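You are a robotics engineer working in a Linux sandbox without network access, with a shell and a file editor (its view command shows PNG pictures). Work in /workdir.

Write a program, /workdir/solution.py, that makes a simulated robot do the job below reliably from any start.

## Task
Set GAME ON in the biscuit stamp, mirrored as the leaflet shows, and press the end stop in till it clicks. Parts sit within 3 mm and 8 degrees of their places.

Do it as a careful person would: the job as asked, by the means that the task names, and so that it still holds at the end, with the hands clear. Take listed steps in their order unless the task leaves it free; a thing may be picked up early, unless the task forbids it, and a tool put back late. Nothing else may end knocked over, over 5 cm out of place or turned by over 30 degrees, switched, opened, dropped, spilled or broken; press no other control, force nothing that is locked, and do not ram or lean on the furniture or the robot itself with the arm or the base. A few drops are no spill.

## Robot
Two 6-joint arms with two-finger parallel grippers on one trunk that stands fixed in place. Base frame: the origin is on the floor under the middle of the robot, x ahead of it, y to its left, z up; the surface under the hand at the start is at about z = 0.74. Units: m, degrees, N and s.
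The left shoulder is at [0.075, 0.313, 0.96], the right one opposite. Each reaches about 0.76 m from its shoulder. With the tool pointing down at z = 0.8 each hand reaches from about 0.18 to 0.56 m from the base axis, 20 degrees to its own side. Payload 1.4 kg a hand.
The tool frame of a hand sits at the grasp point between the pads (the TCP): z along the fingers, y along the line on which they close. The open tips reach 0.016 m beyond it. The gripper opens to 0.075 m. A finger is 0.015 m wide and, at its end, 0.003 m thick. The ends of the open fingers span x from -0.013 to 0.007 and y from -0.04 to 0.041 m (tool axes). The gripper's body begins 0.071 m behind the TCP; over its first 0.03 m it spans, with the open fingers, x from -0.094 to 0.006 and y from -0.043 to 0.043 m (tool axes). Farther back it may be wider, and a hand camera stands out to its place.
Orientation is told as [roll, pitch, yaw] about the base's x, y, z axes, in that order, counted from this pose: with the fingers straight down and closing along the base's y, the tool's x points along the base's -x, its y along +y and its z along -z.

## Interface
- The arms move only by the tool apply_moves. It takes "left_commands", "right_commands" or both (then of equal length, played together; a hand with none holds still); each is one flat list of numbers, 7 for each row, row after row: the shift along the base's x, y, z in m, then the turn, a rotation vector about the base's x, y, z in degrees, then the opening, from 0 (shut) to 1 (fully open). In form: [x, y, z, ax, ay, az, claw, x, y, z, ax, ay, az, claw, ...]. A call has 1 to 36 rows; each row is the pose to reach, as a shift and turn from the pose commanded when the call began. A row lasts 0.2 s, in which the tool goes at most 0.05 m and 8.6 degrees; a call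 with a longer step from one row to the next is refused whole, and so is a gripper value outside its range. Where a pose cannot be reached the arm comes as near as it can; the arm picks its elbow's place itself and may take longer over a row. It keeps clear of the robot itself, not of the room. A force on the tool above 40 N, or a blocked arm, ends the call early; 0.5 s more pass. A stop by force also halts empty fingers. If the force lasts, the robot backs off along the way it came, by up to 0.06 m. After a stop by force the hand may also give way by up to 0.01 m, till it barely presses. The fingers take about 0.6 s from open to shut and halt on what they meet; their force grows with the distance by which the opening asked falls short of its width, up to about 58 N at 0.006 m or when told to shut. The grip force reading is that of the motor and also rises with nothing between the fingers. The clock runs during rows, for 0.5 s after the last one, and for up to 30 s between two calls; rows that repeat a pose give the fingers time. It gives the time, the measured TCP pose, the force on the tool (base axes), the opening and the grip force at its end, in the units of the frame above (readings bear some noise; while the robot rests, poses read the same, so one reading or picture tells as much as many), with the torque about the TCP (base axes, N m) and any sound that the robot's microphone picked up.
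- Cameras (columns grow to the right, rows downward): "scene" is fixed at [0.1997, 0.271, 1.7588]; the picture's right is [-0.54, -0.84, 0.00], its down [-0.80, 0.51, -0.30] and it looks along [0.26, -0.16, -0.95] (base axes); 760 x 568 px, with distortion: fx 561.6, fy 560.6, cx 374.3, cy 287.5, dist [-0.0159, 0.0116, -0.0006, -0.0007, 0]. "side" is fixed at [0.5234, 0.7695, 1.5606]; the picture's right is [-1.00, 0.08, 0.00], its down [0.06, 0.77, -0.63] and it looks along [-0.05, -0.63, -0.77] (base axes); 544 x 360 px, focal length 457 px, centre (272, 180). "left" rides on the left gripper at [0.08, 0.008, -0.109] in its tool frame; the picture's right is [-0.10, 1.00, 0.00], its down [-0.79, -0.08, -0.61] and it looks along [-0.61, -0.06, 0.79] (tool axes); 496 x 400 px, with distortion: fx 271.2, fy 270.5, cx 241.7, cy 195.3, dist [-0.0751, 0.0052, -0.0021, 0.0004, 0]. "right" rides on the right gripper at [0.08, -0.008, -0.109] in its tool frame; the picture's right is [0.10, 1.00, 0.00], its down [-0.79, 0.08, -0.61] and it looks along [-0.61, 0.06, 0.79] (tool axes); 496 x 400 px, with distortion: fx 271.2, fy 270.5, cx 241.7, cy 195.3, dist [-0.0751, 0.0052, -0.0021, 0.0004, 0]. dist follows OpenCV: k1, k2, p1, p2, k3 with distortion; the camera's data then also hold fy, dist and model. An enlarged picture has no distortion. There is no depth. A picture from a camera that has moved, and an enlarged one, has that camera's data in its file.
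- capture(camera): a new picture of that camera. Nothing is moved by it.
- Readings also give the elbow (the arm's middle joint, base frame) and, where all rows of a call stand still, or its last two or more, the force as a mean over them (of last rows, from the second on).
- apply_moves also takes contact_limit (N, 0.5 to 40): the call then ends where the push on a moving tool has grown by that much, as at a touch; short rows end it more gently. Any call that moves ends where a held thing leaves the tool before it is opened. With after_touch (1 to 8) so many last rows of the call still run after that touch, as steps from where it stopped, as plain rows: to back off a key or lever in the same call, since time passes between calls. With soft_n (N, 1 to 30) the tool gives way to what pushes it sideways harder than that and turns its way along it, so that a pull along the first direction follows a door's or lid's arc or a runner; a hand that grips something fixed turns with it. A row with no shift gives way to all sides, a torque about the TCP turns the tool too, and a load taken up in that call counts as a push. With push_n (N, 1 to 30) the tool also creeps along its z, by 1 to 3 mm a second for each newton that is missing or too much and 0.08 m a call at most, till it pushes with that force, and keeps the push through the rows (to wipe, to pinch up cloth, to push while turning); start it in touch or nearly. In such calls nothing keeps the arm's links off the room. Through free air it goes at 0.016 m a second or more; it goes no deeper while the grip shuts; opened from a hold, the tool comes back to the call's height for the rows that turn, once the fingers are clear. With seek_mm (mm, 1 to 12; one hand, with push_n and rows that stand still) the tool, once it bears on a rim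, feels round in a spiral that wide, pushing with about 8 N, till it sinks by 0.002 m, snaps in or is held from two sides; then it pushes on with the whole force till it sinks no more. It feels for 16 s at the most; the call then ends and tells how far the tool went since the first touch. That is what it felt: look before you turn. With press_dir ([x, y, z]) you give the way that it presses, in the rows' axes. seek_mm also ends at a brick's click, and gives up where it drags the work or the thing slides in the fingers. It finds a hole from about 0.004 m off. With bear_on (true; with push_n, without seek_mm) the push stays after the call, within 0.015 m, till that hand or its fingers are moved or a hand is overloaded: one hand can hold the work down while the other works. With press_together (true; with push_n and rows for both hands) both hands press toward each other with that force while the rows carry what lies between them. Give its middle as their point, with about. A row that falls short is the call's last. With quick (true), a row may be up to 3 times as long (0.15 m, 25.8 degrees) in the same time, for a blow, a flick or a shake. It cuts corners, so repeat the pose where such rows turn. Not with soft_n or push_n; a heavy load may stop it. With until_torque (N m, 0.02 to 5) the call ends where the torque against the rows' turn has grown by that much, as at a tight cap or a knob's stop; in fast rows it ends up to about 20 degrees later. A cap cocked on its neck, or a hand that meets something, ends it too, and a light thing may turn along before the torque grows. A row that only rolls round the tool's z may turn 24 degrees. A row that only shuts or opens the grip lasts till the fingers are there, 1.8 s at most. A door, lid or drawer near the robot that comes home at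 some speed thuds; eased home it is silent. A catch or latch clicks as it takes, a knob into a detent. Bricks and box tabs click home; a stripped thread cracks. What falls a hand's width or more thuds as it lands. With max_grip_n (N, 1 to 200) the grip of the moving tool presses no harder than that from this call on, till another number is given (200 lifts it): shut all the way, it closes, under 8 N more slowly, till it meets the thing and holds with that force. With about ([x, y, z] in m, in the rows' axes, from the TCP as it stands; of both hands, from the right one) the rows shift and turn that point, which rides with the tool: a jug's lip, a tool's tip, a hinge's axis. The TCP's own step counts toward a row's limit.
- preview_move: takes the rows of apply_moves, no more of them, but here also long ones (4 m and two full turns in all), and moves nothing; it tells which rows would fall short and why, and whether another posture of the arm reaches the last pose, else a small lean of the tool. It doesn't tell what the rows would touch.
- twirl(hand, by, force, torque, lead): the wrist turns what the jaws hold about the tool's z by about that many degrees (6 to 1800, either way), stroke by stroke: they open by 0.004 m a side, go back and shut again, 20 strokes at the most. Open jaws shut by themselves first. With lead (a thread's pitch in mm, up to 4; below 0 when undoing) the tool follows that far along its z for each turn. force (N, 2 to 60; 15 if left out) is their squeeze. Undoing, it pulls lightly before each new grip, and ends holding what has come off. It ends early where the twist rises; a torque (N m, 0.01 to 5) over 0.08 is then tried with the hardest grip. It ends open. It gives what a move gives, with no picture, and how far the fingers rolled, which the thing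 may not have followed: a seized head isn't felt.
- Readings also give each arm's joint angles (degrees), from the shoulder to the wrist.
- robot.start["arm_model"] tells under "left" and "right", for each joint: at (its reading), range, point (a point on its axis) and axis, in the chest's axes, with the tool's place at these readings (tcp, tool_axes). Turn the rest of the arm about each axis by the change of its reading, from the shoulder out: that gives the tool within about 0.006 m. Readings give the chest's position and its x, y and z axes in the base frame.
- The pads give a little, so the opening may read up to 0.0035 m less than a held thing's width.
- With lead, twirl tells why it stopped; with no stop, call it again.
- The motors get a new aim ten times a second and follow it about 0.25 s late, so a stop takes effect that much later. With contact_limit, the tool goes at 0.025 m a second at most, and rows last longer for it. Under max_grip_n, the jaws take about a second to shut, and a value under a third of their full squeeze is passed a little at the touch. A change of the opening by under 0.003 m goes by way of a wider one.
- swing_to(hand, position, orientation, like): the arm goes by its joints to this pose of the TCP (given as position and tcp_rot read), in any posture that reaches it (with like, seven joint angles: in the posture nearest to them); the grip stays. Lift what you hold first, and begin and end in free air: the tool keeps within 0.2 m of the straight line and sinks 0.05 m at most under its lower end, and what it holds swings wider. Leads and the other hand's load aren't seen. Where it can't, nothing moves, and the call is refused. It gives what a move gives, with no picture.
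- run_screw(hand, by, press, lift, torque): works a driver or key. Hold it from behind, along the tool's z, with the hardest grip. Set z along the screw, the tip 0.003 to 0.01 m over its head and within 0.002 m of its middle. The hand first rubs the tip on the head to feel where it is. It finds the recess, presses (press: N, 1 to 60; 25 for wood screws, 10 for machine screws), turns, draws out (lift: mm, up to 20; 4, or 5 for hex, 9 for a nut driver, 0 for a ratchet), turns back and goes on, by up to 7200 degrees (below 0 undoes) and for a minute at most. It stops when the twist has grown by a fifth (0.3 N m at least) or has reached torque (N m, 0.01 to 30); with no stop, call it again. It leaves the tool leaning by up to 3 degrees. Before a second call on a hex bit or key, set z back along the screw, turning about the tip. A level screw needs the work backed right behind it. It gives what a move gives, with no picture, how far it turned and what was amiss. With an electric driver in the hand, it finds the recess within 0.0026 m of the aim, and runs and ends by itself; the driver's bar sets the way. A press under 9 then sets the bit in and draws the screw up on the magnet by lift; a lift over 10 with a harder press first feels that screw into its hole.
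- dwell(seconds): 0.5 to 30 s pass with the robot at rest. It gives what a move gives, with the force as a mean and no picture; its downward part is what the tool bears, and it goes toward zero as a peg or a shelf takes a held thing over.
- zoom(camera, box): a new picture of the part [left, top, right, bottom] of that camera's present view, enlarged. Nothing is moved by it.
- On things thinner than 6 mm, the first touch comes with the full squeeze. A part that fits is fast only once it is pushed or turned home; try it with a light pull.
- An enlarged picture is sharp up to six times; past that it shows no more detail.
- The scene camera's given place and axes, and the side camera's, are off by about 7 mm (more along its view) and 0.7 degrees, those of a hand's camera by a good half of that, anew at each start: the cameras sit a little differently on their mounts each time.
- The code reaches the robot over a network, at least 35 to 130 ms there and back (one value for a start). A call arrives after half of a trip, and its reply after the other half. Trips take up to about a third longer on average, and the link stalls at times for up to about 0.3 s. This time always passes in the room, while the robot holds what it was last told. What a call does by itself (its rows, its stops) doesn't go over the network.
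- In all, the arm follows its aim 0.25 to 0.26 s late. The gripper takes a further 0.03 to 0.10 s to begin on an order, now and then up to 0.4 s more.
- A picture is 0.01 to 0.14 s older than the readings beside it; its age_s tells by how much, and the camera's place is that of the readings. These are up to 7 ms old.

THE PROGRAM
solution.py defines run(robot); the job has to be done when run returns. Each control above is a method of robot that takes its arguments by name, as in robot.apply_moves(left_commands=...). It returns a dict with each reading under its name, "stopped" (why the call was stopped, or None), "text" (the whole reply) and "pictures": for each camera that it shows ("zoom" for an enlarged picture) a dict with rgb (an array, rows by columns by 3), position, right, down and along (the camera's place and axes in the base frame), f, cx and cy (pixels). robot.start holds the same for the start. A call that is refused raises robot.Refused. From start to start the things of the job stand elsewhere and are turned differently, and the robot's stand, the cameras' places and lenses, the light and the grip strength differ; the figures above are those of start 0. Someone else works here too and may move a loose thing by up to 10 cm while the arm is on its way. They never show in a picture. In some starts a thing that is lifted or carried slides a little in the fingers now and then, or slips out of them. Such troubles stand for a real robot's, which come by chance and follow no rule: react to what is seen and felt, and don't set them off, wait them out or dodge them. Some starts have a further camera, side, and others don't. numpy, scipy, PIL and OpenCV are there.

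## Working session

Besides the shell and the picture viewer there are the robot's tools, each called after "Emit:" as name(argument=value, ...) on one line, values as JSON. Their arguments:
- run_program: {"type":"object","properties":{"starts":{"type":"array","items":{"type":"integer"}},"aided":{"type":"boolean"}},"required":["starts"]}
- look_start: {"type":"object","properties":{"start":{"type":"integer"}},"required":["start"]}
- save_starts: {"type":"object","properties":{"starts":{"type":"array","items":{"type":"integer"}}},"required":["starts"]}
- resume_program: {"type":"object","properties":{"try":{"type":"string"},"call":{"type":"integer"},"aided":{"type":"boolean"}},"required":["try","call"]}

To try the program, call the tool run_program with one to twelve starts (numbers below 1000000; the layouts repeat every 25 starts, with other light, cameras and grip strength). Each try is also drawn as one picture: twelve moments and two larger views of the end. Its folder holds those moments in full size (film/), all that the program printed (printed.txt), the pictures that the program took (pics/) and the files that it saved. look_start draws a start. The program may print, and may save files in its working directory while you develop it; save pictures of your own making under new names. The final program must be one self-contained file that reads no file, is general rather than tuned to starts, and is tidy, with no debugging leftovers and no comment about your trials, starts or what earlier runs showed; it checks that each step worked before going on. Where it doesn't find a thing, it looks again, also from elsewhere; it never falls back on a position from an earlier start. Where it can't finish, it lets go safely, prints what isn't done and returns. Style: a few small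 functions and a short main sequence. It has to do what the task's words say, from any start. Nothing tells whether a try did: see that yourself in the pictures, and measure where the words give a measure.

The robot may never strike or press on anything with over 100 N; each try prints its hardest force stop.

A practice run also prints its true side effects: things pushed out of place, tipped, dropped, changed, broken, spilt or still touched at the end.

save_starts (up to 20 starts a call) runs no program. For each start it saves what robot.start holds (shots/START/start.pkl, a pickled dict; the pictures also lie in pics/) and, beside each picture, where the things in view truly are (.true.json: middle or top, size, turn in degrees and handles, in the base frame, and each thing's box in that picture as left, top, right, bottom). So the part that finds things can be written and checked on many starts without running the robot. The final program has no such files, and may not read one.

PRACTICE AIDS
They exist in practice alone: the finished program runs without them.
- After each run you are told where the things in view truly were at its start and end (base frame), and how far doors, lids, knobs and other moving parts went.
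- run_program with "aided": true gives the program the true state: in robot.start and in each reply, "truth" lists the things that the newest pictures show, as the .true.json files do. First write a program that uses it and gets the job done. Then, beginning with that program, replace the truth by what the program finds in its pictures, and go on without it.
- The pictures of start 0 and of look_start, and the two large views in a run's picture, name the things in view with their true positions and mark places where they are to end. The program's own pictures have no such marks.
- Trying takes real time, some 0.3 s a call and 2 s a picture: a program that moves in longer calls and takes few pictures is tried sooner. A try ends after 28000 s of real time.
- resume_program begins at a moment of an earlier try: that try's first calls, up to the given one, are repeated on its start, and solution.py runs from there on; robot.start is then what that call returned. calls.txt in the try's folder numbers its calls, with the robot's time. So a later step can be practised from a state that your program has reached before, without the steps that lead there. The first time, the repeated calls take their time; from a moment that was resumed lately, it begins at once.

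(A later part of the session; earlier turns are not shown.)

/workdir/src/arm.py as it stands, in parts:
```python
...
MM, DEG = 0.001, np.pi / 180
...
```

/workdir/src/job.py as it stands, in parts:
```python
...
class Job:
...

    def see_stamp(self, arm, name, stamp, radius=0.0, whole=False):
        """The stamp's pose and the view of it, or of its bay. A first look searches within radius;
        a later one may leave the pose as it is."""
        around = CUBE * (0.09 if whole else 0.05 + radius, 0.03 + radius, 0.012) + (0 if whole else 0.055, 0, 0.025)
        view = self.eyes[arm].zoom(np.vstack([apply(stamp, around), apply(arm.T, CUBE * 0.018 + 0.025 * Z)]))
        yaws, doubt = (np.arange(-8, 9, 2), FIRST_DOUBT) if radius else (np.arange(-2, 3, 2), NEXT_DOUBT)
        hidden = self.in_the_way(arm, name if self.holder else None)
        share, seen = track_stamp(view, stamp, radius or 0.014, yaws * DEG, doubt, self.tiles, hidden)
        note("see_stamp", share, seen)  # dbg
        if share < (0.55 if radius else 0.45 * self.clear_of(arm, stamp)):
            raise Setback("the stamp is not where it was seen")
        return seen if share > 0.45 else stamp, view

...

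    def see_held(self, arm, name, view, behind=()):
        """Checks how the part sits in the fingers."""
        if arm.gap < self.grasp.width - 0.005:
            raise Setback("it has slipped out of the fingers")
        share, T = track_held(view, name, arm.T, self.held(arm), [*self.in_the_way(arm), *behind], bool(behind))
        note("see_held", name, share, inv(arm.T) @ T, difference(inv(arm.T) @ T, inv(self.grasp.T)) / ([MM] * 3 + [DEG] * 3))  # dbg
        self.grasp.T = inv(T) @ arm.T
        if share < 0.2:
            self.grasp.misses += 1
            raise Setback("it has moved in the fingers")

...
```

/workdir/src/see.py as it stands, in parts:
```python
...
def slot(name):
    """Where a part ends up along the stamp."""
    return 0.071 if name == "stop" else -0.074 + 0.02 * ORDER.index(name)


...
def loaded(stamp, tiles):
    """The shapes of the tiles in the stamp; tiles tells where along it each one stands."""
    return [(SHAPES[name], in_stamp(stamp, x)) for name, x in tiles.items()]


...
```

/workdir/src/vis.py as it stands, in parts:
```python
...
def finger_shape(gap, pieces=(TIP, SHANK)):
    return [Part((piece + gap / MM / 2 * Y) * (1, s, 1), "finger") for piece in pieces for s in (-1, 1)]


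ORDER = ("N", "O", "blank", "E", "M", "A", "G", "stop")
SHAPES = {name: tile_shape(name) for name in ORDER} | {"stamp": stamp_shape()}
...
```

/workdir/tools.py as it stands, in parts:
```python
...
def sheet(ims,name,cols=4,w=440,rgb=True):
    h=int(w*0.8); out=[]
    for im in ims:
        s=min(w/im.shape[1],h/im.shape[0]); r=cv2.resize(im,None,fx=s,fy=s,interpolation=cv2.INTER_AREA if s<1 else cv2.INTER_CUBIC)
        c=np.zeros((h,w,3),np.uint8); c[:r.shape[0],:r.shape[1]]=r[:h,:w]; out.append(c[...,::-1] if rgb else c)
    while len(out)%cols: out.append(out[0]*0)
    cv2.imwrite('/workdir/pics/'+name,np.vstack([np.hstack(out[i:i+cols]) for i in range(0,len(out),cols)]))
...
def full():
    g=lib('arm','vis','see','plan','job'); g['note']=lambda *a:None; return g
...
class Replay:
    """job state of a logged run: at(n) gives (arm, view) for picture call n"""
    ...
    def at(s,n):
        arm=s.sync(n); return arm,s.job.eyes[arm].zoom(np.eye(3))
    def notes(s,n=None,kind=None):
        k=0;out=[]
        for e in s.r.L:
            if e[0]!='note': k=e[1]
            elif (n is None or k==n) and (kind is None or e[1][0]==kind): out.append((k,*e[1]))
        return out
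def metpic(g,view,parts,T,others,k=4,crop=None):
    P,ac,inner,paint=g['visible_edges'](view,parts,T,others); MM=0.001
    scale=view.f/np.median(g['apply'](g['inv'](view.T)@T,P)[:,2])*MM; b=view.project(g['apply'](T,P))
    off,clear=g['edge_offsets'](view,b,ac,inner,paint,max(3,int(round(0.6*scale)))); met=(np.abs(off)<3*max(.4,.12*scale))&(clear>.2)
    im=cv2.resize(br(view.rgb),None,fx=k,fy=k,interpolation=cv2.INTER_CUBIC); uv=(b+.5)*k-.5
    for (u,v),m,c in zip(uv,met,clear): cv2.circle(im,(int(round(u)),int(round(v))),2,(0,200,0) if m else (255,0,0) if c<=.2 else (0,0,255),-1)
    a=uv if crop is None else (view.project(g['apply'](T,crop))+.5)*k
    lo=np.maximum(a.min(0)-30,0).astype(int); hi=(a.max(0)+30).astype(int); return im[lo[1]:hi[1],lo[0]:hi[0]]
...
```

Emit:
run_program(starts=[25,26,27,28,29,30,31,32,33,34,35,36], aided=true)

```text
start 25: the program ran to its end; ended at 1794 s after 750 calls; force stops 0; side effects: none; picture: runs/012_start25/film.png
truly, at the start (base frame, m): biscuit stamp middle [0.551, 0.072, 0.756], turned -96.0 degrees; purple letter tile middle [0.36, 0.064, 0.75], turned -64.0 degrees; blue letter tile middle [0.377, 0.3, 0.75], turned -41.0 degrees; blank tile middle [0.618, 0.424, 0.749], turned 49.0 degrees; green letter tile middle [0.448, 0.109, 0.75], turned -111.0 degrees; pink letter tile middle [0.58, 0.226, 0.754], turned 119.0 degrees; orange letter tile middle [0.463, -0.028, 0.75], turned -179.0 degrees; red letter tile middle [0.369, 0.372, 0.75], turned -130.0 degrees; end stop middle [0.41, -0.108, 0.749], turned 172.0 degrees; brown letter tile middle [0.521, -0.23, 0.754], turned -96.0 degrees; cream tile tray middle [0.554, -0.178, 0.745], turned -88.0 degrees
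truly, at the end (base frame, m): biscuit stamp middle [0.549, 0.073, 0.756], turned -98.0 degrees; purple letter tile middle [0.558, 0.146, 0.768], turned -98.0 degrees; blue letter tile middle [0.556, 0.126, 0.768], turned -98.0 degrees; blank tile middle [0.553, 0.106, 0.767], turned 82.0 degrees; green letter tile middle [0.551, 0.087, 0.768], turned -98.0 degrees; pink letter tile middle [0.548, 0.067, 0.768], turned -98.0 degrees; orange letter tile middle [0.545, 0.047, 0.768], turned -98.0 degrees; red letter tile middle [0.543, 0.027, 0.768], turned -98.0 degrees; end stop middle [0.539, 0.003, 0.768], turned -99.0 degrees; brown letter tile middle [0.521, -0.23, 0.754], turned -96.0 degrees; teal letter tile middle [0.568, 0.291, 0.754], turned -90.0 degrees; grey tile tray middle [0.568, 0.291, 0.745], turned -90.0 degrees; cream tile tray middle [0.554, -0.178, 0.745], turned -88.0 degrees
blank: it is not where it was seen
stop: it did not go into the bay
stop: the stamp is not where it was seen
stop: the stamp is not where it was seen
stop: the stamp is not where it was seen
stop: the stamp is not where it was seen
stop: the stamp is not where it was seen
stop: the stamp is not where it was seen
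stop: the stamp is not where it was seen
stop: the stamp is not where it was seen
stop: the stamp is not where it was seen
stop: the stamp is not where it was seen
stop: the stamp is not where it was seen
stop: the stamp is not where it was seen
stop: the stamp is not where it was seen
stop: the stamp is not where it was seen
Not done: stop

start 26: the program ran to its end; ended at 1145 s after 594 calls; force stops 0; side effects: none; picture: runs/012_start26/film.png
truly, at the start (base frame, m): biscuit stamp middle [0.408, 0.091, 0.756], turned -180.0 degrees; purple letter tile middle [0.547, -0.309, 0.75], turned 43.0 degrees; blue letter tile middle [0.451, 0.232, 0.75], turned 161.0 degrees; blank tile middle [0.617, 0.29, 0.753], turned 133.0 degrees; green letter tile middle [0.544, -0.056, 0.75], turned -107.0 degrees; pink letter tile middle [0.353, 0.157, 0.75], turned 152.0 degrees; orange letter tile middle [0.415, -0.181, 0.75], turned -68.0 degrees; red letter tile middle [0.528, 0.226, 0.754], turned 156.0 degrees; end stop middle [0.671, -0.304, 0.749], turned -84.0 degrees; brown letter tile middle [0.519, -0.22, 0.754], turned -98.0 degrees; cream tile tray middle [0.555, -0.17, 0.745], turned -90.0 degrees; teal letter tile middle [0.555, 0.3, 0.754], turned -90.0 degrees; grey tile tray middle [0.555, 0.3, 0.745], turned -90.0 degrees
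truly, at the end (base frame, m): biscuit stamp middle [0.408, 0.09, 0.756], turned -179.0 degrees; purple letter tile middle [0.482, 0.092, 0.768], turned -179.0 degrees; blue letter tile middle [0.462, 0.091, 0.768], turned -179.0 degrees; blank tile middle [0.442, 0.091, 0.767], turned 1.0 degrees; green letter tile middle [0.422, 0.091, 0.768], turned -179.0 degrees; pink letter tile middle [0.402, 0.091, 0.768], turned -179.0 degrees; orange letter tile middle [0.382, 0.09, 0.768], turned -179.0 degrees; red letter tile middle [0.362, 0.09, 0.768], turned -179.0 degrees; end stop middle [0.337, 0.089, 0.767], turned -179.0 degrees; brown letter tile middle [0.519, -0.22, 0.754], turned -98.0 degrees; teal letter tile middle [0.555, 0.3, 0.754], turned -90.0 degrees; grey tile tray middle [0.555, 0.3, 0.745], turned -90.0 degrees; cream tile tray middle [0.555, -0.17, 0.745], turned -90.0 degrees
N: it is not where it was seen
GAME ON is set and the end stop has clicked in.

start 27: the program ran to its end; ended at 1127 s after 620 calls; force stops 0; side effects: none; picture: runs/012_start27/film.png
truly, at the start (base frame, m): biscuit stamp middle [0.446, 0.098, 0.756], turned -2.0 degrees; purple letter tile middle [0.456, -0.037, 0.75], turned -157.0 degrees; blue letter tile middle [0.539, -0.022, 0.75], turned 27.0 degrees; blank tile middle [0.571, 0.175, 0.749], turned -38.0 degrees; green letter tile middle [0.473, 0.019, 0.75], turned -138.0 degrees; pink letter tile middle [0.621, 0.362, 0.75], turned -157.0 degrees; orange letter tile middle [0.405, -0.099, 0.75], turned 90.0 degrees; red letter tile middle [0.351, 0.295, 0.75], turned 0.0 degrees; end stop middle [0.44, -0.149, 0.753], turned 9.0 degrees; brown letter tile middle [0.469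, -0.22, 0.754], turned -98.0 degrees; cream tile tray middle [0.505, -0.17, 0.745], turned -90.0 degrees; teal letter tile middle [0.5, 0.306, 0.754], turned -93.0 degrees; grey tile tray middle [0.5, 0.306, 0.745], turned -93.0 degrees; stamp leaflet middle [0.751, 0.049, 0.873], turned -84.0 degrees
truly, at the end (base frame, m): biscuit stamp middle [0.516, 0.096, 0.756], turned -1.0 degrees; purple letter tile middle [0.452, 0.098, 0.775], turned 180.0 degrees; blue letter tile middle [0.539, -0.022, 0.75], turned 27.0 degrees; blank tile middle [0.571, 0.175, 0.749], turned -38.0 degrees; green letter tile middle [0.473, 0.019, 0.75], turned -138.0 degrees; pink letter tile middle [0.621, 0.362, 0.75], turned -157.0 degrees; orange letter tile middle [0.405, -0.099, 0.75], turned 90.0 degrees; red letter tile middle [0.351, 0.295, 0.75], turned 0.0 degrees; end stop middle [0.44, -0.149, 0.753], turned 9.0 degrees; brown letter tile middle [0.469, -0.22, 0.754], turned -98.0 degrees; teal letter tile middle [0.5, 0.306, 0.754], turned -93.0 degrees; grey tile tray middle [0.5, 0.306, 0.745], turned -93.0 degrees; cream tile tray middle [0.505, -0.17, 0.745], turned -90.0 degrees
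N: it did not go into the bay
N: it did not go into the bay
N: it did not go into the bay
N: it did not go into the bay
N: it jams in the channel
N: it jams in the channel
N: it jams in the channel
N: it jams in the channel
N: it jams in the channel
Not done: N, O, blank, E, M, A, G, stop

start 28: the program ran to its end; ended at 1103 s after 580 calls; force stops 0; side effects: none; picture: runs/012_start28/film.png
truly, at the start (base frame, m): biscuit stamp middle [0.496, -0.004, 0.756], turned -95.0 degrees; purple letter tile middle [0.647, -0.26, 0.75], turned 135.0 degrees; blue letter tile middle [0.482, 0.191, 0.754], turned -43.0 degrees; blank tile middle [0.423, 0.108, 0.749], turned 82.0 degrees; green letter tile middle [0.566, -0.014, 0.75], turned -174.0 degrees; pink letter tile middle [0.409, -0.047, 0.75], turned 6.0 degrees; orange letter tile middle [0.467, -0.226, 0.754], turned 67.0 degrees; red letter tile middle [0.488, 0.318, 0.754], turned 89.0 degrees; end stop middle [0.393, 0.01, 0.749], turned -178.0 degrees; teal letter tile middle [0.484, 0.253, 0.754], turned -87.0 degrees; grey tile tray middle [0.484, 0.253, 0.745], turned -87.0 degrees; brown letter tile middle [0.468, -0.271, 0.754], turned -96.0 degrees; cream tile tray middle [0.502, -0.22, 0.745], turned -88.0 degrees; stamp leaflet middle [0.729, 0.108, 0.873], turned -89.0 degrees
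truly, at the end (base frame, m): biscuit stamp middle [0.494, -0.003, 0.756], turned -96.0 degrees; purple letter tile middle [0.501, 0.07, 0.768], turned 84.0 degrees; blue letter tile middle [0.5, 0.05, 0.768], turned -96.0 degrees; blank tile middle [0.497, 0.03, 0.767], turned 84.0 degrees; green letter tile middle [0.495, 0.01, 0.768], turned -96.0 degrees; pink letter tile middle [0.492, -0.009, 0.768], turned -96.0 degrees; orange letter tile middle [0.49, -0.029, 0.768], turned -96.0 degrees; red letter tile middle [0.489, -0.049, 0.768], turned -96.0 degrees; end stop middle [0.486, -0.073, 0.767], turned -97.0 degrees; brown letter tile middle [0.468, -0.271, 0.754], turned -96.0 degrees; teal letter tile middle [0.484, 0.253, 0.754], turned -87.0 degrees; grey tile tray middle [0.484, 0.253, 0.745], turned -87.0 degrees; cream tile tray middle [0.502, -0.22, 0.745], turned -88.0 degrees
blank: it is not where it was seen
GAME ON is set and the end stop has clicked in.

start 29: the program ran to its end; ended at 1124 s after 575 calls; force stops 0; side effects: none; picture: runs/012_start29/film.png
truly, at the start (base frame, m): biscuit stamp middle [0.46, -0.051, 0.756], turned -93.0 degrees; purple letter tile middle [0.543, -0.128, 0.75], turned -87.0 degrees; blue letter tile middle [0.377, -0.109, 0.75], turned 97.0 degrees; blank tile middle [0.456, 0.24, 0.753], turned -30.0 degrees; green letter tile middle [0.593, -0.107, 0.75], turned -106.0 degrees; pink letter tile middle [0.45, 0.084, 0.75], turned 173.0 degrees; orange letter tile middle [0.369, 0.005, 0.75], turned 9.0 degrees; red letter tile middle [0.371, 0.196, 0.75], turned 52.0 degrees; end stop middle [0.463, -0.248, 0.753], turned -64.0 degrees; brown letter tile middle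 [0.469, -0.32, 0.754], turned -98.0 degrees; cream tile tray middle [0.505, -0.27, 0.745], turned -90.0 degrees; teal letter tile middle [0.511, 0.212, 0.754], turned -91.0 degrees; grey tile tray middle [0.511, 0.212, 0.745], turned -91.0 degrees
truly, at the end (base frame, m): biscuit stamp middle [0.458, -0.056, 0.756], turned -94.0 degrees; purple letter tile middle [0.463, 0.017, 0.768], turned -94.0 degrees; blue letter tile middle [0.46, -0.003, 0.768], turned 86.0 degrees; blank tile middle [0.46, -0.023, 0.767], turned -94.0 degrees; green letter tile middle [0.458, -0.043, 0.768], turned -94.0 degrees; pink letter tile middle [0.457, -0.063, 0.768], turned -94.0 degrees; orange letter tile middle [0.455, -0.083, 0.768], turned -94.0 degrees; red letter tile middle [0.454, -0.103, 0.768], turned -94.0 degrees; end stop middle [0.453, -0.127, 0.767], turned 85.0 degrees; brown letter tile middle [0.469, -0.32, 0.754], turned -98.0 degrees; cream tile tray middle [0.505, -0.27, 0.745], turned -90.0 degrees; teal letter tile middle [0.511, 0.212, 0.754], turned -91.0 degrees; grey tile tray middle [0.511, 0.212, 0.745], turned -91.0 degrees
stop: the stamp is not where it was seen
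stop: the stamp is not where it was seen
stop: the stamp is not where it was seen
GAME ON is set and the end stop has clicked in.

start 30: the program ran to its end; ended at 1351 s after 517 calls; force stops 0; side effects: none; picture: runs/012_start30/film.png
truly, at the start (base frame, m): biscuit stamp middle [0.48, -0.058, 0.756], turned 177.0 degrees; purple letter tile middle [0.592, -0.293, 0.754], turned 142.0 degrees; blue letter tile middle [0.334, 0.238, 0.75], turned -4.0 degrees; blank tile middle [0.574, 0.237, 0.753], turned -95.0 degrees; green letter tile middle [0.659, 0.012, 0.75], turned -155.0 degrees; pink letter tile middle [0.599, 0.04, 0.75], turned -176.0 degrees; orange letter tile middle [0.535, -0.265, 0.754], turned 51.0 degrees; red letter tile middle [0.452, 0.309, 0.75], turned 159.0 degrees; end stop middle [0.613, -0.242, 0.753], turned -166.0 degrees; brown letter tile middle [0.521, -0.329, 0.754], turned -90.0 degrees; cream tile tray middle [0.551, -0.275, 0.745], turned -82.0 degrees; teal letter tile middle [0.555, 0.2, 0.754], turned -90.0 degrees; grey tile tray middle [0.555, 0.2, 0.745], turned -90.0 degrees
truly, at the end (base frame, m): biscuit stamp middle [0.333, 0.01, 0.756], turned 163.0 degrees; purple letter tile middle [0.403, -0.013, 0.768], turned 163.0 degrees; blue letter tile middle [0.384, -0.007, 0.768], turned -17.0 degrees; blank tile middle [0.349, 0.005, 0.767], turned 160.0 degrees; green letter tile middle [0.659, 0.012, 0.75], turned -155.0 degrees; pink letter tile middle [0.599, 0.04, 0.75], turned -176.0 degrees; orange letter tile middle [0.535, -0.265, 0.754], turned 51.0 degrees; red letter tile middle [0.452, 0.309, 0.75], turned 159.0 degrees; end stop middle [0.613, -0.242, 0.753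], turned -166.0 degrees; brown letter tile middle [0.521, -0.329, 0.754], turned -90.0 degrees; cream tile tray middle [0.551, -0.275, 0.745], turned -82.0 degrees; teal letter tile middle [0.555, 0.2, 0.754], turned -90.0 degrees; grey tile tray middle [0.555, 0.2, 0.745], turned -90.0 degrees
blank: it has moved in the fingers
blank: it or the stamp was not found
blank: it or the stamp was not found
blank: it or the stamp was not found
blank: it or the stamp was not found
blank: it or the stamp was not found
blank: it or the bay is out of reach
blank: it or the bay is out of reach
blank: it or the bay is out of reach
blank: it or the bay is out of reach
blank: it or the bay is out of reach
blank: it or the bay is out of reach
blank: it or the bay is out of reach
Not done: blank, E, M, A, G, stop

start 31: the program ran to its end; ended at 1537 s after 642 calls; force stops 0; side effects: none; picture: runs/012_start31/film.png
truly, at the start (base frame, m): biscuit stamp middle [0.491, -0.082, 0.756], turned 157.0 degrees; purple letter tile middle [0.571, 0.03, 0.75], turned -172.0 degrees; blue letter tile middle [0.572, 0.203, 0.754], turned 7.0 degrees; blank tile middle [0.34, 0.163, 0.749], turned 23.0 degrees; green letter tile middle [0.453, -0.246, 0.754], turned -13.0 degrees; pink letter tile middle [0.447, 0.31, 0.75], turned 105.0 degrees; orange letter tile middle [0.47, -0.406, 0.75], turned 106.0 degrees; red letter tile middle [0.501, 0.016, 0.75], turned -157.0 degrees; end stop middle [0.387, 0.055, 0.749], turned 121.0 degrees; brown letter tile middle [0.469, -0.32, 0.754], turned -98.0 degrees; cream tile tray middle [0.505, -0.27, 0.745], turned -90.0 degrees; teal letter tile middle [0.505, 0.2, 0.754], turned -90.0 degrees; grey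 tile tray middle [0.505, 0.2, 0.745], turned -90.0 degrees; folded blue t-shirt middle [0.492, 0.721, 0.771], turned -89.0 degrees; folded navy t-shirt middle [0.495, 0.725, 0.75], turned -91.0 degrees
truly, at the end (base frame, m): biscuit stamp middle [0.492, -0.081, 0.756], turned 156.0 degrees; purple letter tile middle [0.56, -0.111, 0.768], turned 156.0 degrees; blue letter tile middle [0.541, -0.103, 0.768], turned -24.0 degrees; blank tile middle [0.523, -0.095, 0.767], turned -24.0 degrees; green letter tile middle [0.505, -0.087, 0.768], turned 156.0 degrees; pink letter tile middle [0.487, -0.078, 0.768], turned 156.0 degrees; orange letter tile middle [0.469, -0.069, 0.768], turned 156.0 degrees; red letter tile middle [0.45, -0.062, 0.768], turned 156.0 degrees; end stop middle [0.428, -0.051, 0.768], turned -25.0 degrees; brown letter tile middle [0.469, -0.32, 0.754], turned -98.0 degrees; cream tile tray middle [0.505, -0.27, 0.745], turned -90.0 degrees; teal letter tile middle [0.505, 0.2, 0.754], turned -90.0 degrees; grey tile tray middle [0.505, 0.2, 0.745], turned -90.0 degrees
stop: the stamp is not where it was seen
stop: the stamp is not where it was seen
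stop: the stamp is not where it was seen
stop: the stamp is not where it was seen
stop: the stamp is not where it was seen
stop: the stamp is not where it was seen
stop: the stamp is not where it was seen
stop: the stamp is not where it was seen
stop: the stamp is not where it was seen
stop: the stamp is not where it was seen
stop: the stamp is not where it was seen
stop: the stamp is not where it was seen
stop: the stamp is not where it was seen
stop: the stamp is not where it was seen
stop: the stamp is not where it was seen
Not done: stop

start 32: the program ran to its end; ended at 1226 s after 616 calls; force stops 0; side effects: none; picture: runs/012_start32/film.png
truly, at the start (base frame, m): biscuit stamp middle [0.556, -0.006, 0.756], turned -172.0 degrees; purple letter tile middle [0.525, 0.178, 0.75], turned -22.0 degrees; blue letter tile middle [0.393, 0.246, 0.75], turned -158.0 degrees; blank tile middle [0.623, 0.152, 0.749], turned -114.0 degrees; green letter tile middle [0.564, -0.299, 0.75], turned -3.0 degrees; pink letter tile middle [0.416, 0.363, 0.75], turned 149.0 degrees; orange letter tile middle [0.422, -0.082, 0.75], turned -1.0 degrees; red letter tile middle [0.438, 0.287, 0.75], turned 169.0 degrees; end stop middle [0.564, -0.105, 0.753], turned -133.0 degrees; brown letter tile middle [0.519, -0.22, 0.754], turned -98.0 degrees; cream tile tray middle [0.555, -0.17, 0.745], turned -90.0 degrees
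truly, at the end (base frame, m): biscuit stamp middle [0.558, -0.005, 0.756], turned -173.0 degrees; purple letter tile middle [0.631, 0.005, 0.768], turned 7.0 degrees; blue letter tile middle [0.611, 0.002, 0.768], turned -173.0 degrees; blank tile middle [0.591, -0.001, 0.767], turned -173.0 degrees; green letter tile middle [0.571, -0.004, 0.768], turned -173.0 degrees; pink letter tile middle [0.552, -0.006, 0.768], turned -173.0 degrees; orange letter tile middle [0.532, -0.009, 0.768], turned -173.0 degrees; red letter tile middle [0.512, -0.011, 0.768], turned -173.0 degrees; end stop middle [0.488, -0.015, 0.767], turned -174.0 degrees; brown letter tile middle [0.519, -0.22, 0.754], turned -98.0 degrees; teal letter tile middle [0.557, 0.31, 0.754], turned -90.0 degrees; grey tile tray middle [0.557, 0.31, 0.745], turned -90.0 degrees; cream tile tray middle [0.555, -0.17, 0.745], turned -90.0 degrees
M: it is not where it was seen
GAME ON is set and the end stop has clicked in.

start 33: the program ran to its end; ended at 1168 s after 602 calls; force stops 0; side effects: none; picture: runs/012_start33/film.png
truly, at the start (base frame, m): biscuit stamp middle [0.362, 0.077, 0.756], turned -24.0 degrees; purple letter tile middle [0.408, -0.022, 0.75], turned -14.0 degrees; blue letter tile middle [0.554, 0.438, 0.75], turned -170.0 degrees; blank tile middle [0.596, 0.303, 0.753], turned 165.0 degrees; green letter tile middle [0.524, -0.302, 0.75], turned -176.0 degrees; pink letter tile middle [0.378, 0.405, 0.75], turned 6.0 degrees; orange letter tile middle [0.58, 0.008, 0.75], turned 36.0 degrees; red letter tile middle [0.454, 0.438, 0.75], turned 141.0 degrees; end stop middle [0.536, 0.115, 0.749], turned 167.0 degrees; brown letter tile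 middle [0.469, -0.22, 0.754], turned -98.0 degrees; cream tile tray middle [0.505, -0.17, 0.745], turned -90.0 degrees; teal letter tile middle [0.529, 0.296, 0.754], turned -95.0 degrees; grey tile tray middle [0.529, 0.296, 0.745], turned -95.0 degrees
truly, at the end (base frame, m): biscuit stamp middle [0.361, 0.076, 0.756], turned -24.0 degrees; purple letter tile middle [0.294, 0.106, 0.768], turned -24.0 degrees; blue letter tile middle [0.312, 0.098, 0.768], turned -24.0 degrees; blank tile middle [0.33, 0.09, 0.767], turned 156.0 degrees; green letter tile middle [0.349, 0.082, 0.768], turned -24.0 degrees; pink letter tile middle [0.367, 0.074, 0.768], turned -24.0 degrees; orange letter tile middle [0.385, 0.065, 0.768], turned -24.0 degrees; red letter tile middle [0.404, 0.058, 0.768], turned -24.0 degrees; end stop middle [0.426, 0.047, 0.767], turned 155.0 degrees; brown letter tile middle [0.469, -0.22, 0.754], turned -98.0 degrees; teal letter tile middle [0.529, 0.296, 0.754], turned -95.0 degrees; grey tile tray middle [0.529, 0.296, 0.745], turned -95.0 degrees; cream tile tray middle [0.505, -0.17, 0.745], turned -90.0 degrees
G: it is not where it was seen
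GAME ON is set and the end stop has clicked in.

start 34: the program ran to its end; ended at 1084 s after 557 calls; force stops 0; side effects: none; picture: runs/012_start34/film.png
truly, at the start (base frame, m): biscuit stamp middle [0.493, 0.106, 0.756], turned -88.0 degrees; purple letter tile middle [0.59, -0.244, 0.75], turned 133.0 degrees; blue letter tile middle [0.359, 0.411, 0.75], turned 156.0 degrees; blank tile middle [0.614, 0.142, 0.749], turned 0.0 degrees; green letter tile middle [0.494, -0.053, 0.754], turned -170.0 degrees; pink letter tile middle [0.601, 0.084, 0.75], turned -99.0 degrees; orange letter tile middle [0.606, -0.106, 0.75], turned -172.0 degrees; red letter tile middle [0.339, 0.223, 0.75], turned -137.0 degrees; end stop middle [0.413, 0.015, 0.749], turned -75.0 degrees; brown letter tile middle [0.469, -0.17, 0.754], turned -98.0 degrees; cream tile tray middle [0.505, -0.12, 0.745], turned -90.0 degrees; teal letter tile middle [0.503, 0.367, 0.754], turned -86.0 degrees; grey tile tray middle [0.503, 0.367, 0.745], turned -86.0 degrees; stamp leaflet middle [0.756, 0.182, 0.873], turned -85.0 degrees
truly, at the end (base frame, m): biscuit stamp middle [0.492, 0.105, 0.756], turned -88.0 degrees; purple letter tile middle [0.491, 0.179, 0.768], turned 92.0 degrees; blue letter tile middle [0.492, 0.159, 0.768], turned 92.0 degrees; blank tile middle [0.492, 0.139, 0.767], turned -88.0 degrees; green letter tile middle [0.492, 0.119, 0.768], turned -88.0 degrees; pink letter tile middle [0.493, 0.099, 0.768], turned -88.0 degrees; orange letter tile middle [0.493, 0.079, 0.768], turned -88.0 degrees; red letter tile middle [0.493, 0.059, 0.768], turned -88.0 degrees; end stop middle [0.494, 0.034, 0.767], turned -88.0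 degrees; teal letter tile middle [0.503, 0.367, 0.754], turned -86.0 degrees; brown letter tile middle [0.467, -0.17, 0.754], turned -98.0 degrees; grey tile tray middle [0.503, 0.367, 0.745], turned -86.0 degrees; cream tile tray middle [0.503, -0.12, 0.745], turned -90.0 degrees
A: it has moved in the fingers
A: it has moved in the fingers
A: the right arm stopped: stopped in row 8 (right hand): the held thing left the tool; the commanded pose is now the measured one
GAME ON is set and the end stop has clicked in.

start 35: the program ran to its end; ended at 2093 s after 1167 calls; force stops 3, the hardest at 40 N; side effects: none; picture: runs/012_start35/film.png
truly, at the start (base frame, m): biscuit stamp middle [0.374, 0.003, 0.756], turned 161.0 degrees; purple letter tile middle [0.453, -0.218, 0.754], turned 98.0 degrees; blue letter tile middle [0.584, 0.063, 0.75], turned 139.0 degrees; blank tile middle [0.421, 0.384, 0.749], turned -155.0 degrees; green letter tile middle [0.517, -0.342, 0.75], turned 167.0 degrees; pink letter tile middle [0.53, 0.046, 0.75], turned 90.0 degrees; orange letter tile middle [0.511, -0.18, 0.754], turned 167.0 degrees; red letter tile middle [0.372, 0.282, 0.75], turned -45.0 degrees; end stop middle [0.381, -0.109, 0.749], turned -88.0 degrees; brown letter tile middle [0.475, -0.265, 0.754], turned -98.0 degrees; cream tile tray middle [0.511, -0.215, 0.745], turned -90.0 degrees; teal letter tile middle [0.506, 0.241, 0.754], turned -88.0 degrees; grey tile tray middle [0.506, 0.241, 0.745], turned -88.0 degrees; folded blue t-shirt middle [0.492, 0.771, 0.771], turned -89.0 degrees
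truly, at the end (base frame, m): biscuit stamp middle [0.379, 0.004, 0.756], turned 159.0 degrees; purple letter tile middle [0.447, -0.022, 0.768], turned -21.0 degrees; blue letter tile middle [0.429, -0.015, 0.768], turned 159.0 degrees; blank tile middle [0.41, -0.007, 0.767], turned -21.0 degrees; green letter tile middle [0.391, -0.001, 0.768], turned 159.0 degrees; pink letter tile middle [0.312, 0.029, 0.768], turned 160.0 degrees; orange letter tile middle [0.511, -0.18, 0.754], turned 167.0 degrees; red letter tile middle [0.372, 0.282, 0.75], turned -45.0 degrees; end stop middle [0.381, -0.109, 0.749], turned -88.0 degrees; brown letter tile middle [0.475, -0.265, 0.754], turned -98.0 degrees; teal letter tile middle [0.506, 0.241, 0.754], turned -88.0 degrees; grey tile tray middle [0.506, 0.241, 0.745], turned -88.0 degrees; cream tile tray middle [0.511, -0.215, 0.745], turned -90.0 degrees
O: it did not go into the bay
O: it did not go into the bay
O: it was not gripped squarely
blank: it is held too low for the bay
blank: it did not go into the bay
M: it did not go into the bay
M: it did not go into the bay
M: it was not gripped squarely
M: it was not gripped squarely
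M: it was not gripped squarely
M: it was not gripped squarely
M: it was not gripped squarely
M: it was not gripped squarely
M: the left arm stopped: stopped in row 1 (left hand): the force on the tool passed its limit at 40 N (the readings are from after the stop); the commanded pose is now the measured one
M: it was not gripped squarely
M: the left arm stopped: stopped in row 4 (left hand): the force on the tool passed its limit at 40 N (the readings are from after the stop); the commanded pose is now the measured one
M: the left arm stopped: stopped in row 5 (left hand): the force on the tool passed its limit at 40 N (the readings are from after the stop); the commanded pose is now the measured one
M: it was not gripped squarely
M: it was not gripped squarely
Not done: M, A, G, stop

start 36: the program ran to its end; ended at 2078 s after 934 calls; force stops 0; side effects: none; picture: runs/012_start36/film.png
truly, at the start (base frame, m): biscuit stamp middle [0.436, -0.046, 0.756], turned -177.0 degrees; purple letter tile middle [0.495, -0.411, 0.75], turned -12.0 degrees; blue letter tile middle [0.494, 0.079, 0.75], turned -110.0 degrees; blank tile middle [0.312, 0.137, 0.749], turned -87.0 degrees; green letter tile middle [0.356, -0.213, 0.75], turned 175.0 degrees; pink letter tile middle [0.315, 0.023, 0.75], turned -94.0 degrees; orange letter tile middle [0.579, -0.017, 0.75], turned -42.0 degrees; red letter tile middle [0.493, 0.275, 0.754], turned 66.0 degrees; end stop middle [0.552, -0.283, 0.753], turned 119.0 degrees; brown letter tile middle [0.469, -0.32, 0.754], turned -98.0 degrees; cream tile tray middle [0.505, -0.27, 0.745], turned -90.0 degrees; teal letter tile middle [0.509, 0.208, 0.754], turned -87.0 degrees; grey tile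 tray middle [0.509, 0.208, 0.745], turned -87.0 degrees; stamp leaflet middle [0.739, -0.122, 0.873], turned -93.0 degrees
truly, at the end (base frame, m): biscuit stamp middle [0.556, -0.047, 0.756], turned -179.0 degrees; purple letter tile middle [0.629, -0.046, 0.768], turned -179.0 degrees; blue letter tile middle [0.609, -0.046, 0.768], turned 1.0 degrees; blank tile middle [0.589, -0.046, 0.767], turned -179.0 degrees; green letter tile middle [0.569, -0.047, 0.768], turned -179.0 degrees; pink letter tile middle [0.549, -0.048, 0.768], turned -179.0 degrees; orange letter tile middle [0.529, -0.047, 0.768], turned -179.0 degrees; red letter tile middle [0.509, -0.048, 0.768], turned -179.0 degrees; end stop middle [0.485, -0.048, 0.767], turned -179.0 degrees; brown letter tile middle [0.469, -0.32, 0.754], turned -98.0 degrees; cream tile tray middle [0.505, -0.27, 0.745], turned -90.0 degrees; teal letter tile middle [0.509, 0.208, 0.754], turned -87.0 degrees; grey tile tray middle [0.509, 0.208, 0.745], turned -87.0 degrees
N: it jams in the channel
N: it jams in the channel
O: it jams in the channel
O: it jams in the channel
blank: it jams in the channel
blank: it jams in the channel
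E: it jams in the channel
E: it jams in the channel
E: the stamp is not where it was seen
E: it jams in the channel
GAME ON is set and the end stop has clicked in.
```

```bash
cd /workdir; export OMP_NUM_THREADS=1; rm -rf src_old; cp -r src src_old; python3 lg.py 012_start31 520 552 see_stamp SETBACK press miss off; python3 lg.py 012_start29 530 580 see_stamp SETBACK press off;  python3 lg.py 012_start25 575 665 see_stamp SETBACK press miss plan off | cut -c1-120; cat > v2.py <<'E'
# met/unmet edges of logged stamp fits: RUN:n ...
from tools import *
import sys
g=full(); globals().update(g); ims=[]
for a in sys.argv[1:]:
    run,n=a.split(':'); n=int(n); R=Replay(g,run); arm,view=R.at(n); x=R.notes(n,'see_stamp')[0]
    off=[v for v in R.notes(None,'off') if v[0]<n][-1]; name=off[2]
    tiles={o:slot(o) for o in ORDER[:ORDER.index(name)]}; others=[(finger_shape(arm.gap),arm.T)]
    h=[v for v in R.notes(None,'see_held') if v[0]<=n]
    if arm.gap>.01 and h: others.append((SHAPES[name],arm.T@h[-1][4]))
    else:
        p=[v for v in R.notes(None,'pushed') if off[0]<v[0]<=n]
        tiles[name]=min(p[-1][2]*MM,.0703) if p else slot(name)-off[3][0]*-MM
    im=metpic(g,view,SHAPES['stamp'],x[3],others+loaded(x[3],tiles),k=3); im=np.ascontiguousarray(im)
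    cv2.putText(im,'%s %.2f'%(a[-7:],x[2]),(10,30),0,1,(255,255,0),2); ims.append(im)
sheet(ims,'a.png',3 if len(ims)>4 else 2,600 if len(ims)>4 else 800)
E
```

```text
525 off stop [-0.8 -0.5 -0.0 -0.2 0.1 -0.4]
525 press 0.01 right R(tilt 0)
528 see_stamp 0.53 <486.2 -88.0 733.3|1.0 -1.1 155.0>
528 SETBACK stop the stamp is not where it was seen
533 off stop [-0.8 -0.5 -0.0 -0.1 0.1 -0.5]
533 press 0.01 right R(tilt 0)
536 see_stamp 0.53 <486.3 -88.2 733.3|0.9 -1.0 154.9>
536 SETBACK stop the stamp is not where it was seen
541 off stop [-0.8 -0.5 -0.0 -0.2 0.1 -0.4]
541 press 0.01 right R(tilt 0)
544 see_stamp 0.53 <486.5 -88.2 733.2|0.9 -1.0 155.0>
544 SETBACK stop the stamp is not where it was seen
549 off stop [-0.8 -0.5 -0.0 -0.1 0.1 -0.5]
549 press 0.01 right R(tilt 0)
552 see_stamp 0.53 <486.2 -88.4 733.2|0.9 -1.0 154.9>
552 SETBACK stop the stamp is not where it was seen
531 see_stamp 0.93 <457.1 -58.0 736.8|-1.4 -1.4 -93.2>
535 see_stamp 0.96 <456.9 -58.1 736.5|-1.4 -1.4 -93.0>
542 off stop [0.2 -0.1 0.1 0.0 -0.0 -1.1]
542 press 0.00 right R(tilt 0)
544 see_stamp 0.54 <452.9 -56.6 738.0|-0.8 0.3 -92.5>
544 SETBACK stop the stamp is not where it was seen
548 off stop [0.2 -0.1 0.1 0.0 0.0 -1.1]
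548 press 0.00 right R(tilt 0)
550 see_stamp 0.54 <452.5 -55.8 738.3|-0.9 0.4 -92.5>
550 SETBACK stop the stamp is not where it was seen
554 off stop [0.2 -0.1 0.1 0.0 -0.0 -1.1]
554 press 0.00 right R(tilt 0)
556 see_stamp 0.54 <452.7 -56.0 738.0|-0.8 0.4 -92.4>
556 SETBACK stop the stamp is not where it was seen
560 off stop [0.2 -0.1 0.1 0.0 -0.0 -1.1]
560 press 0.00 right R(tilt 0)
562 see_stamp 0.56 <453.0 -55.7 738.4|-0.7 0.5 -92.4>
564 see_stamp 0.71 <453.5 -55.9 737.9|-1.4 0.2 -92.5>
566 see_stamp 0.68 <454.0 -56.0 738.3|-1.8 -0.1 -92.7>
   568 r t=1112 rows=10 cmd=[0.0 0.0 0.0] p=[453.5 -127.6 790.8] F=[-1.4 -1.1 7.5] gap=0.1  snap
575 off stop [0.2 -0.1 -0.0 0.1 0.3 -1.3]
576 see_stamp 0.90 <546.9 74.8 747.6|-2.1 2.6 -98.4>
576 miss [0.1 -0.7 8.5 0.1 2.1 -0.4] 11.98
579 see_stamp 0.91 <546.4 74.7 747.3|-2.3 2.7 -98.4>
579 miss [-1.6 1.6 4.6 0.9 2.8 -0.9] 8.11
583 see_stamp 0.90 <546.4 75.1 747.4|-2.2 2.6 -98.3>
583 miss [-0.5 0.1 8.3 0.7 2.7 -0.3] 11.84
586 see_stamp 0.70 <544.7 77.7 747.0|-2.4 2.6 -98.1>
586 miss [2.1 4.6 5.9 3.8 -0.5 -0.8] 9.40
590 see_stamp 0.94 <544.5 77.8 746.5|-2.2 2.7 -98.0>
590 miss [-0.5 1.4 7.3 2.5 0.2 -1.6] 10.78
591 see_stamp 0.93 <544.5 77.6 746.3|-2.2 2.6 -98.1>
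591 miss [-0.6 1.4 7.3 2.5 0.4 -1.6] 10.84
592 see_stamp 0.94 <544.5 77.6 746.3|-2.1 2.6 -98.1>
592 miss [-0.7 1.5 7.4 2.3 0.3 -1.6] 10.93
593 see_stamp 0.94 <544.5 77.5 746.2|-2.1 2.6 -98.1>
593 miss [-0.7 1.5 7.5 2.4 0.3 -1.6] 11.04
594 see_stamp 0.95 <544.4 77.5 746.1|-2.1 2.7 -98.1>
594 miss [-0.8 1.5 7.7 2.4 0.2 -1.6] 11.17
595 see_stamp 0.94 <544.4 77.5 746.0|-2.1 2.7 -98.1>
595 miss [-0.9 1.6 7.7 2.3 0.3 -1.6] 11.24
599 see_stamp 0.94 <544.4 77.7 746.5|-2.1 2.7 -98.0>
599 miss [-0.5 1.8 8.0 2.8 0.1 -0.6] 11.47
603 see_stamp 0.95 <544.8 77.7 746.7|-2.0 2.8 -98.0>
603 miss [0.4 0.2 7.9 2.4 -0.2 -0.6] 11.43
605 SETBACK stop it did not go into the bay
609 off stop [74.6 -524.6 -757.3 0.4 0.6 97.9]
609 plan stop 1.87 right <4.9 0.1 30.3|-179.9 32.1 -0.0> 0.00 <529.0 10.2 761.3|0.2 -0.7 -97.9> True
612 see_stamp 0.67 <542.6 79.3 744.1|-2.0 1.9 -98.1>
614 see_stamp 0.87 <545.9 75.3 744.6|-1.9 2.4 -98.5>
614 miss [-1.7 -4.9 12.9 -0.4 1.3 0.3] 16.45
619 see_stamp 0.95 <546.5 75.0 746.5|-2.1 2.5 -98.4>
619 miss [-0.3 -0.4 3.2 0.6 1.1 -0.3] 6.69
624 see_stamp 0.97 <546.7 75.3 746.6|-2.1 2.6 -98.6>
624 miss [-0.7 0.3 3.4 0.8 1.1 0.2] 6.87
629 see_stamp 0.89 <546.6 75.6 746.7|-2.1 2.9 -98.5>
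629 miss [-0.1 0.9 2.8 0.8 1.2 -0.5] 6.35
634 see_stamp 0.95 <546.2 77.1 746.9|-2.1 2.9 -98.3>
634 miss [-0.5 0.2 -1.2 0.5 1.8 -0.5] 2.29
641 off stop [-0.0 0.3 0.1 0.0 -0.2 -0.4]
641 press 0.79 left R(tilt 20)
644 see_stamp 0.53 <547.1 62.9 738.7|0.6 -2.4 -98.1>
644 SETBACK stop the stamp is not where it was seen
649 off stop [-0.1 0.3 0.1 0.0 -0.2 -0.5]
649 press 0.79 left R(tilt 20)
652 see_stamp 0.53 <547.1 63.0 738.9|0.6 -2.4 -98.1>
652 SETBACK stop the stamp is not where it was seen
657 off stop [-0.1 0.3 0.1 0.0 -0.3 -0.5]
657 press 0.79 left R(tilt 20)
660 see_stamp 0.53 <546.7 63.1 738.9|0.5 -2.4 -98.0>
660 SETBACK stop the stamp is not where it was seen
665 off stop [-0.1 0.3 0.2 0.0 -0.3 -0.5]
665 press 0.79 left R(tilt 20)
```

```bash
cd /workdir; export OMP_NUM_THREADS=1; python3 v2.py 012_start31:528 012_start29:544 012_start25:644 012_start29:566
```

```text
(no output)
```

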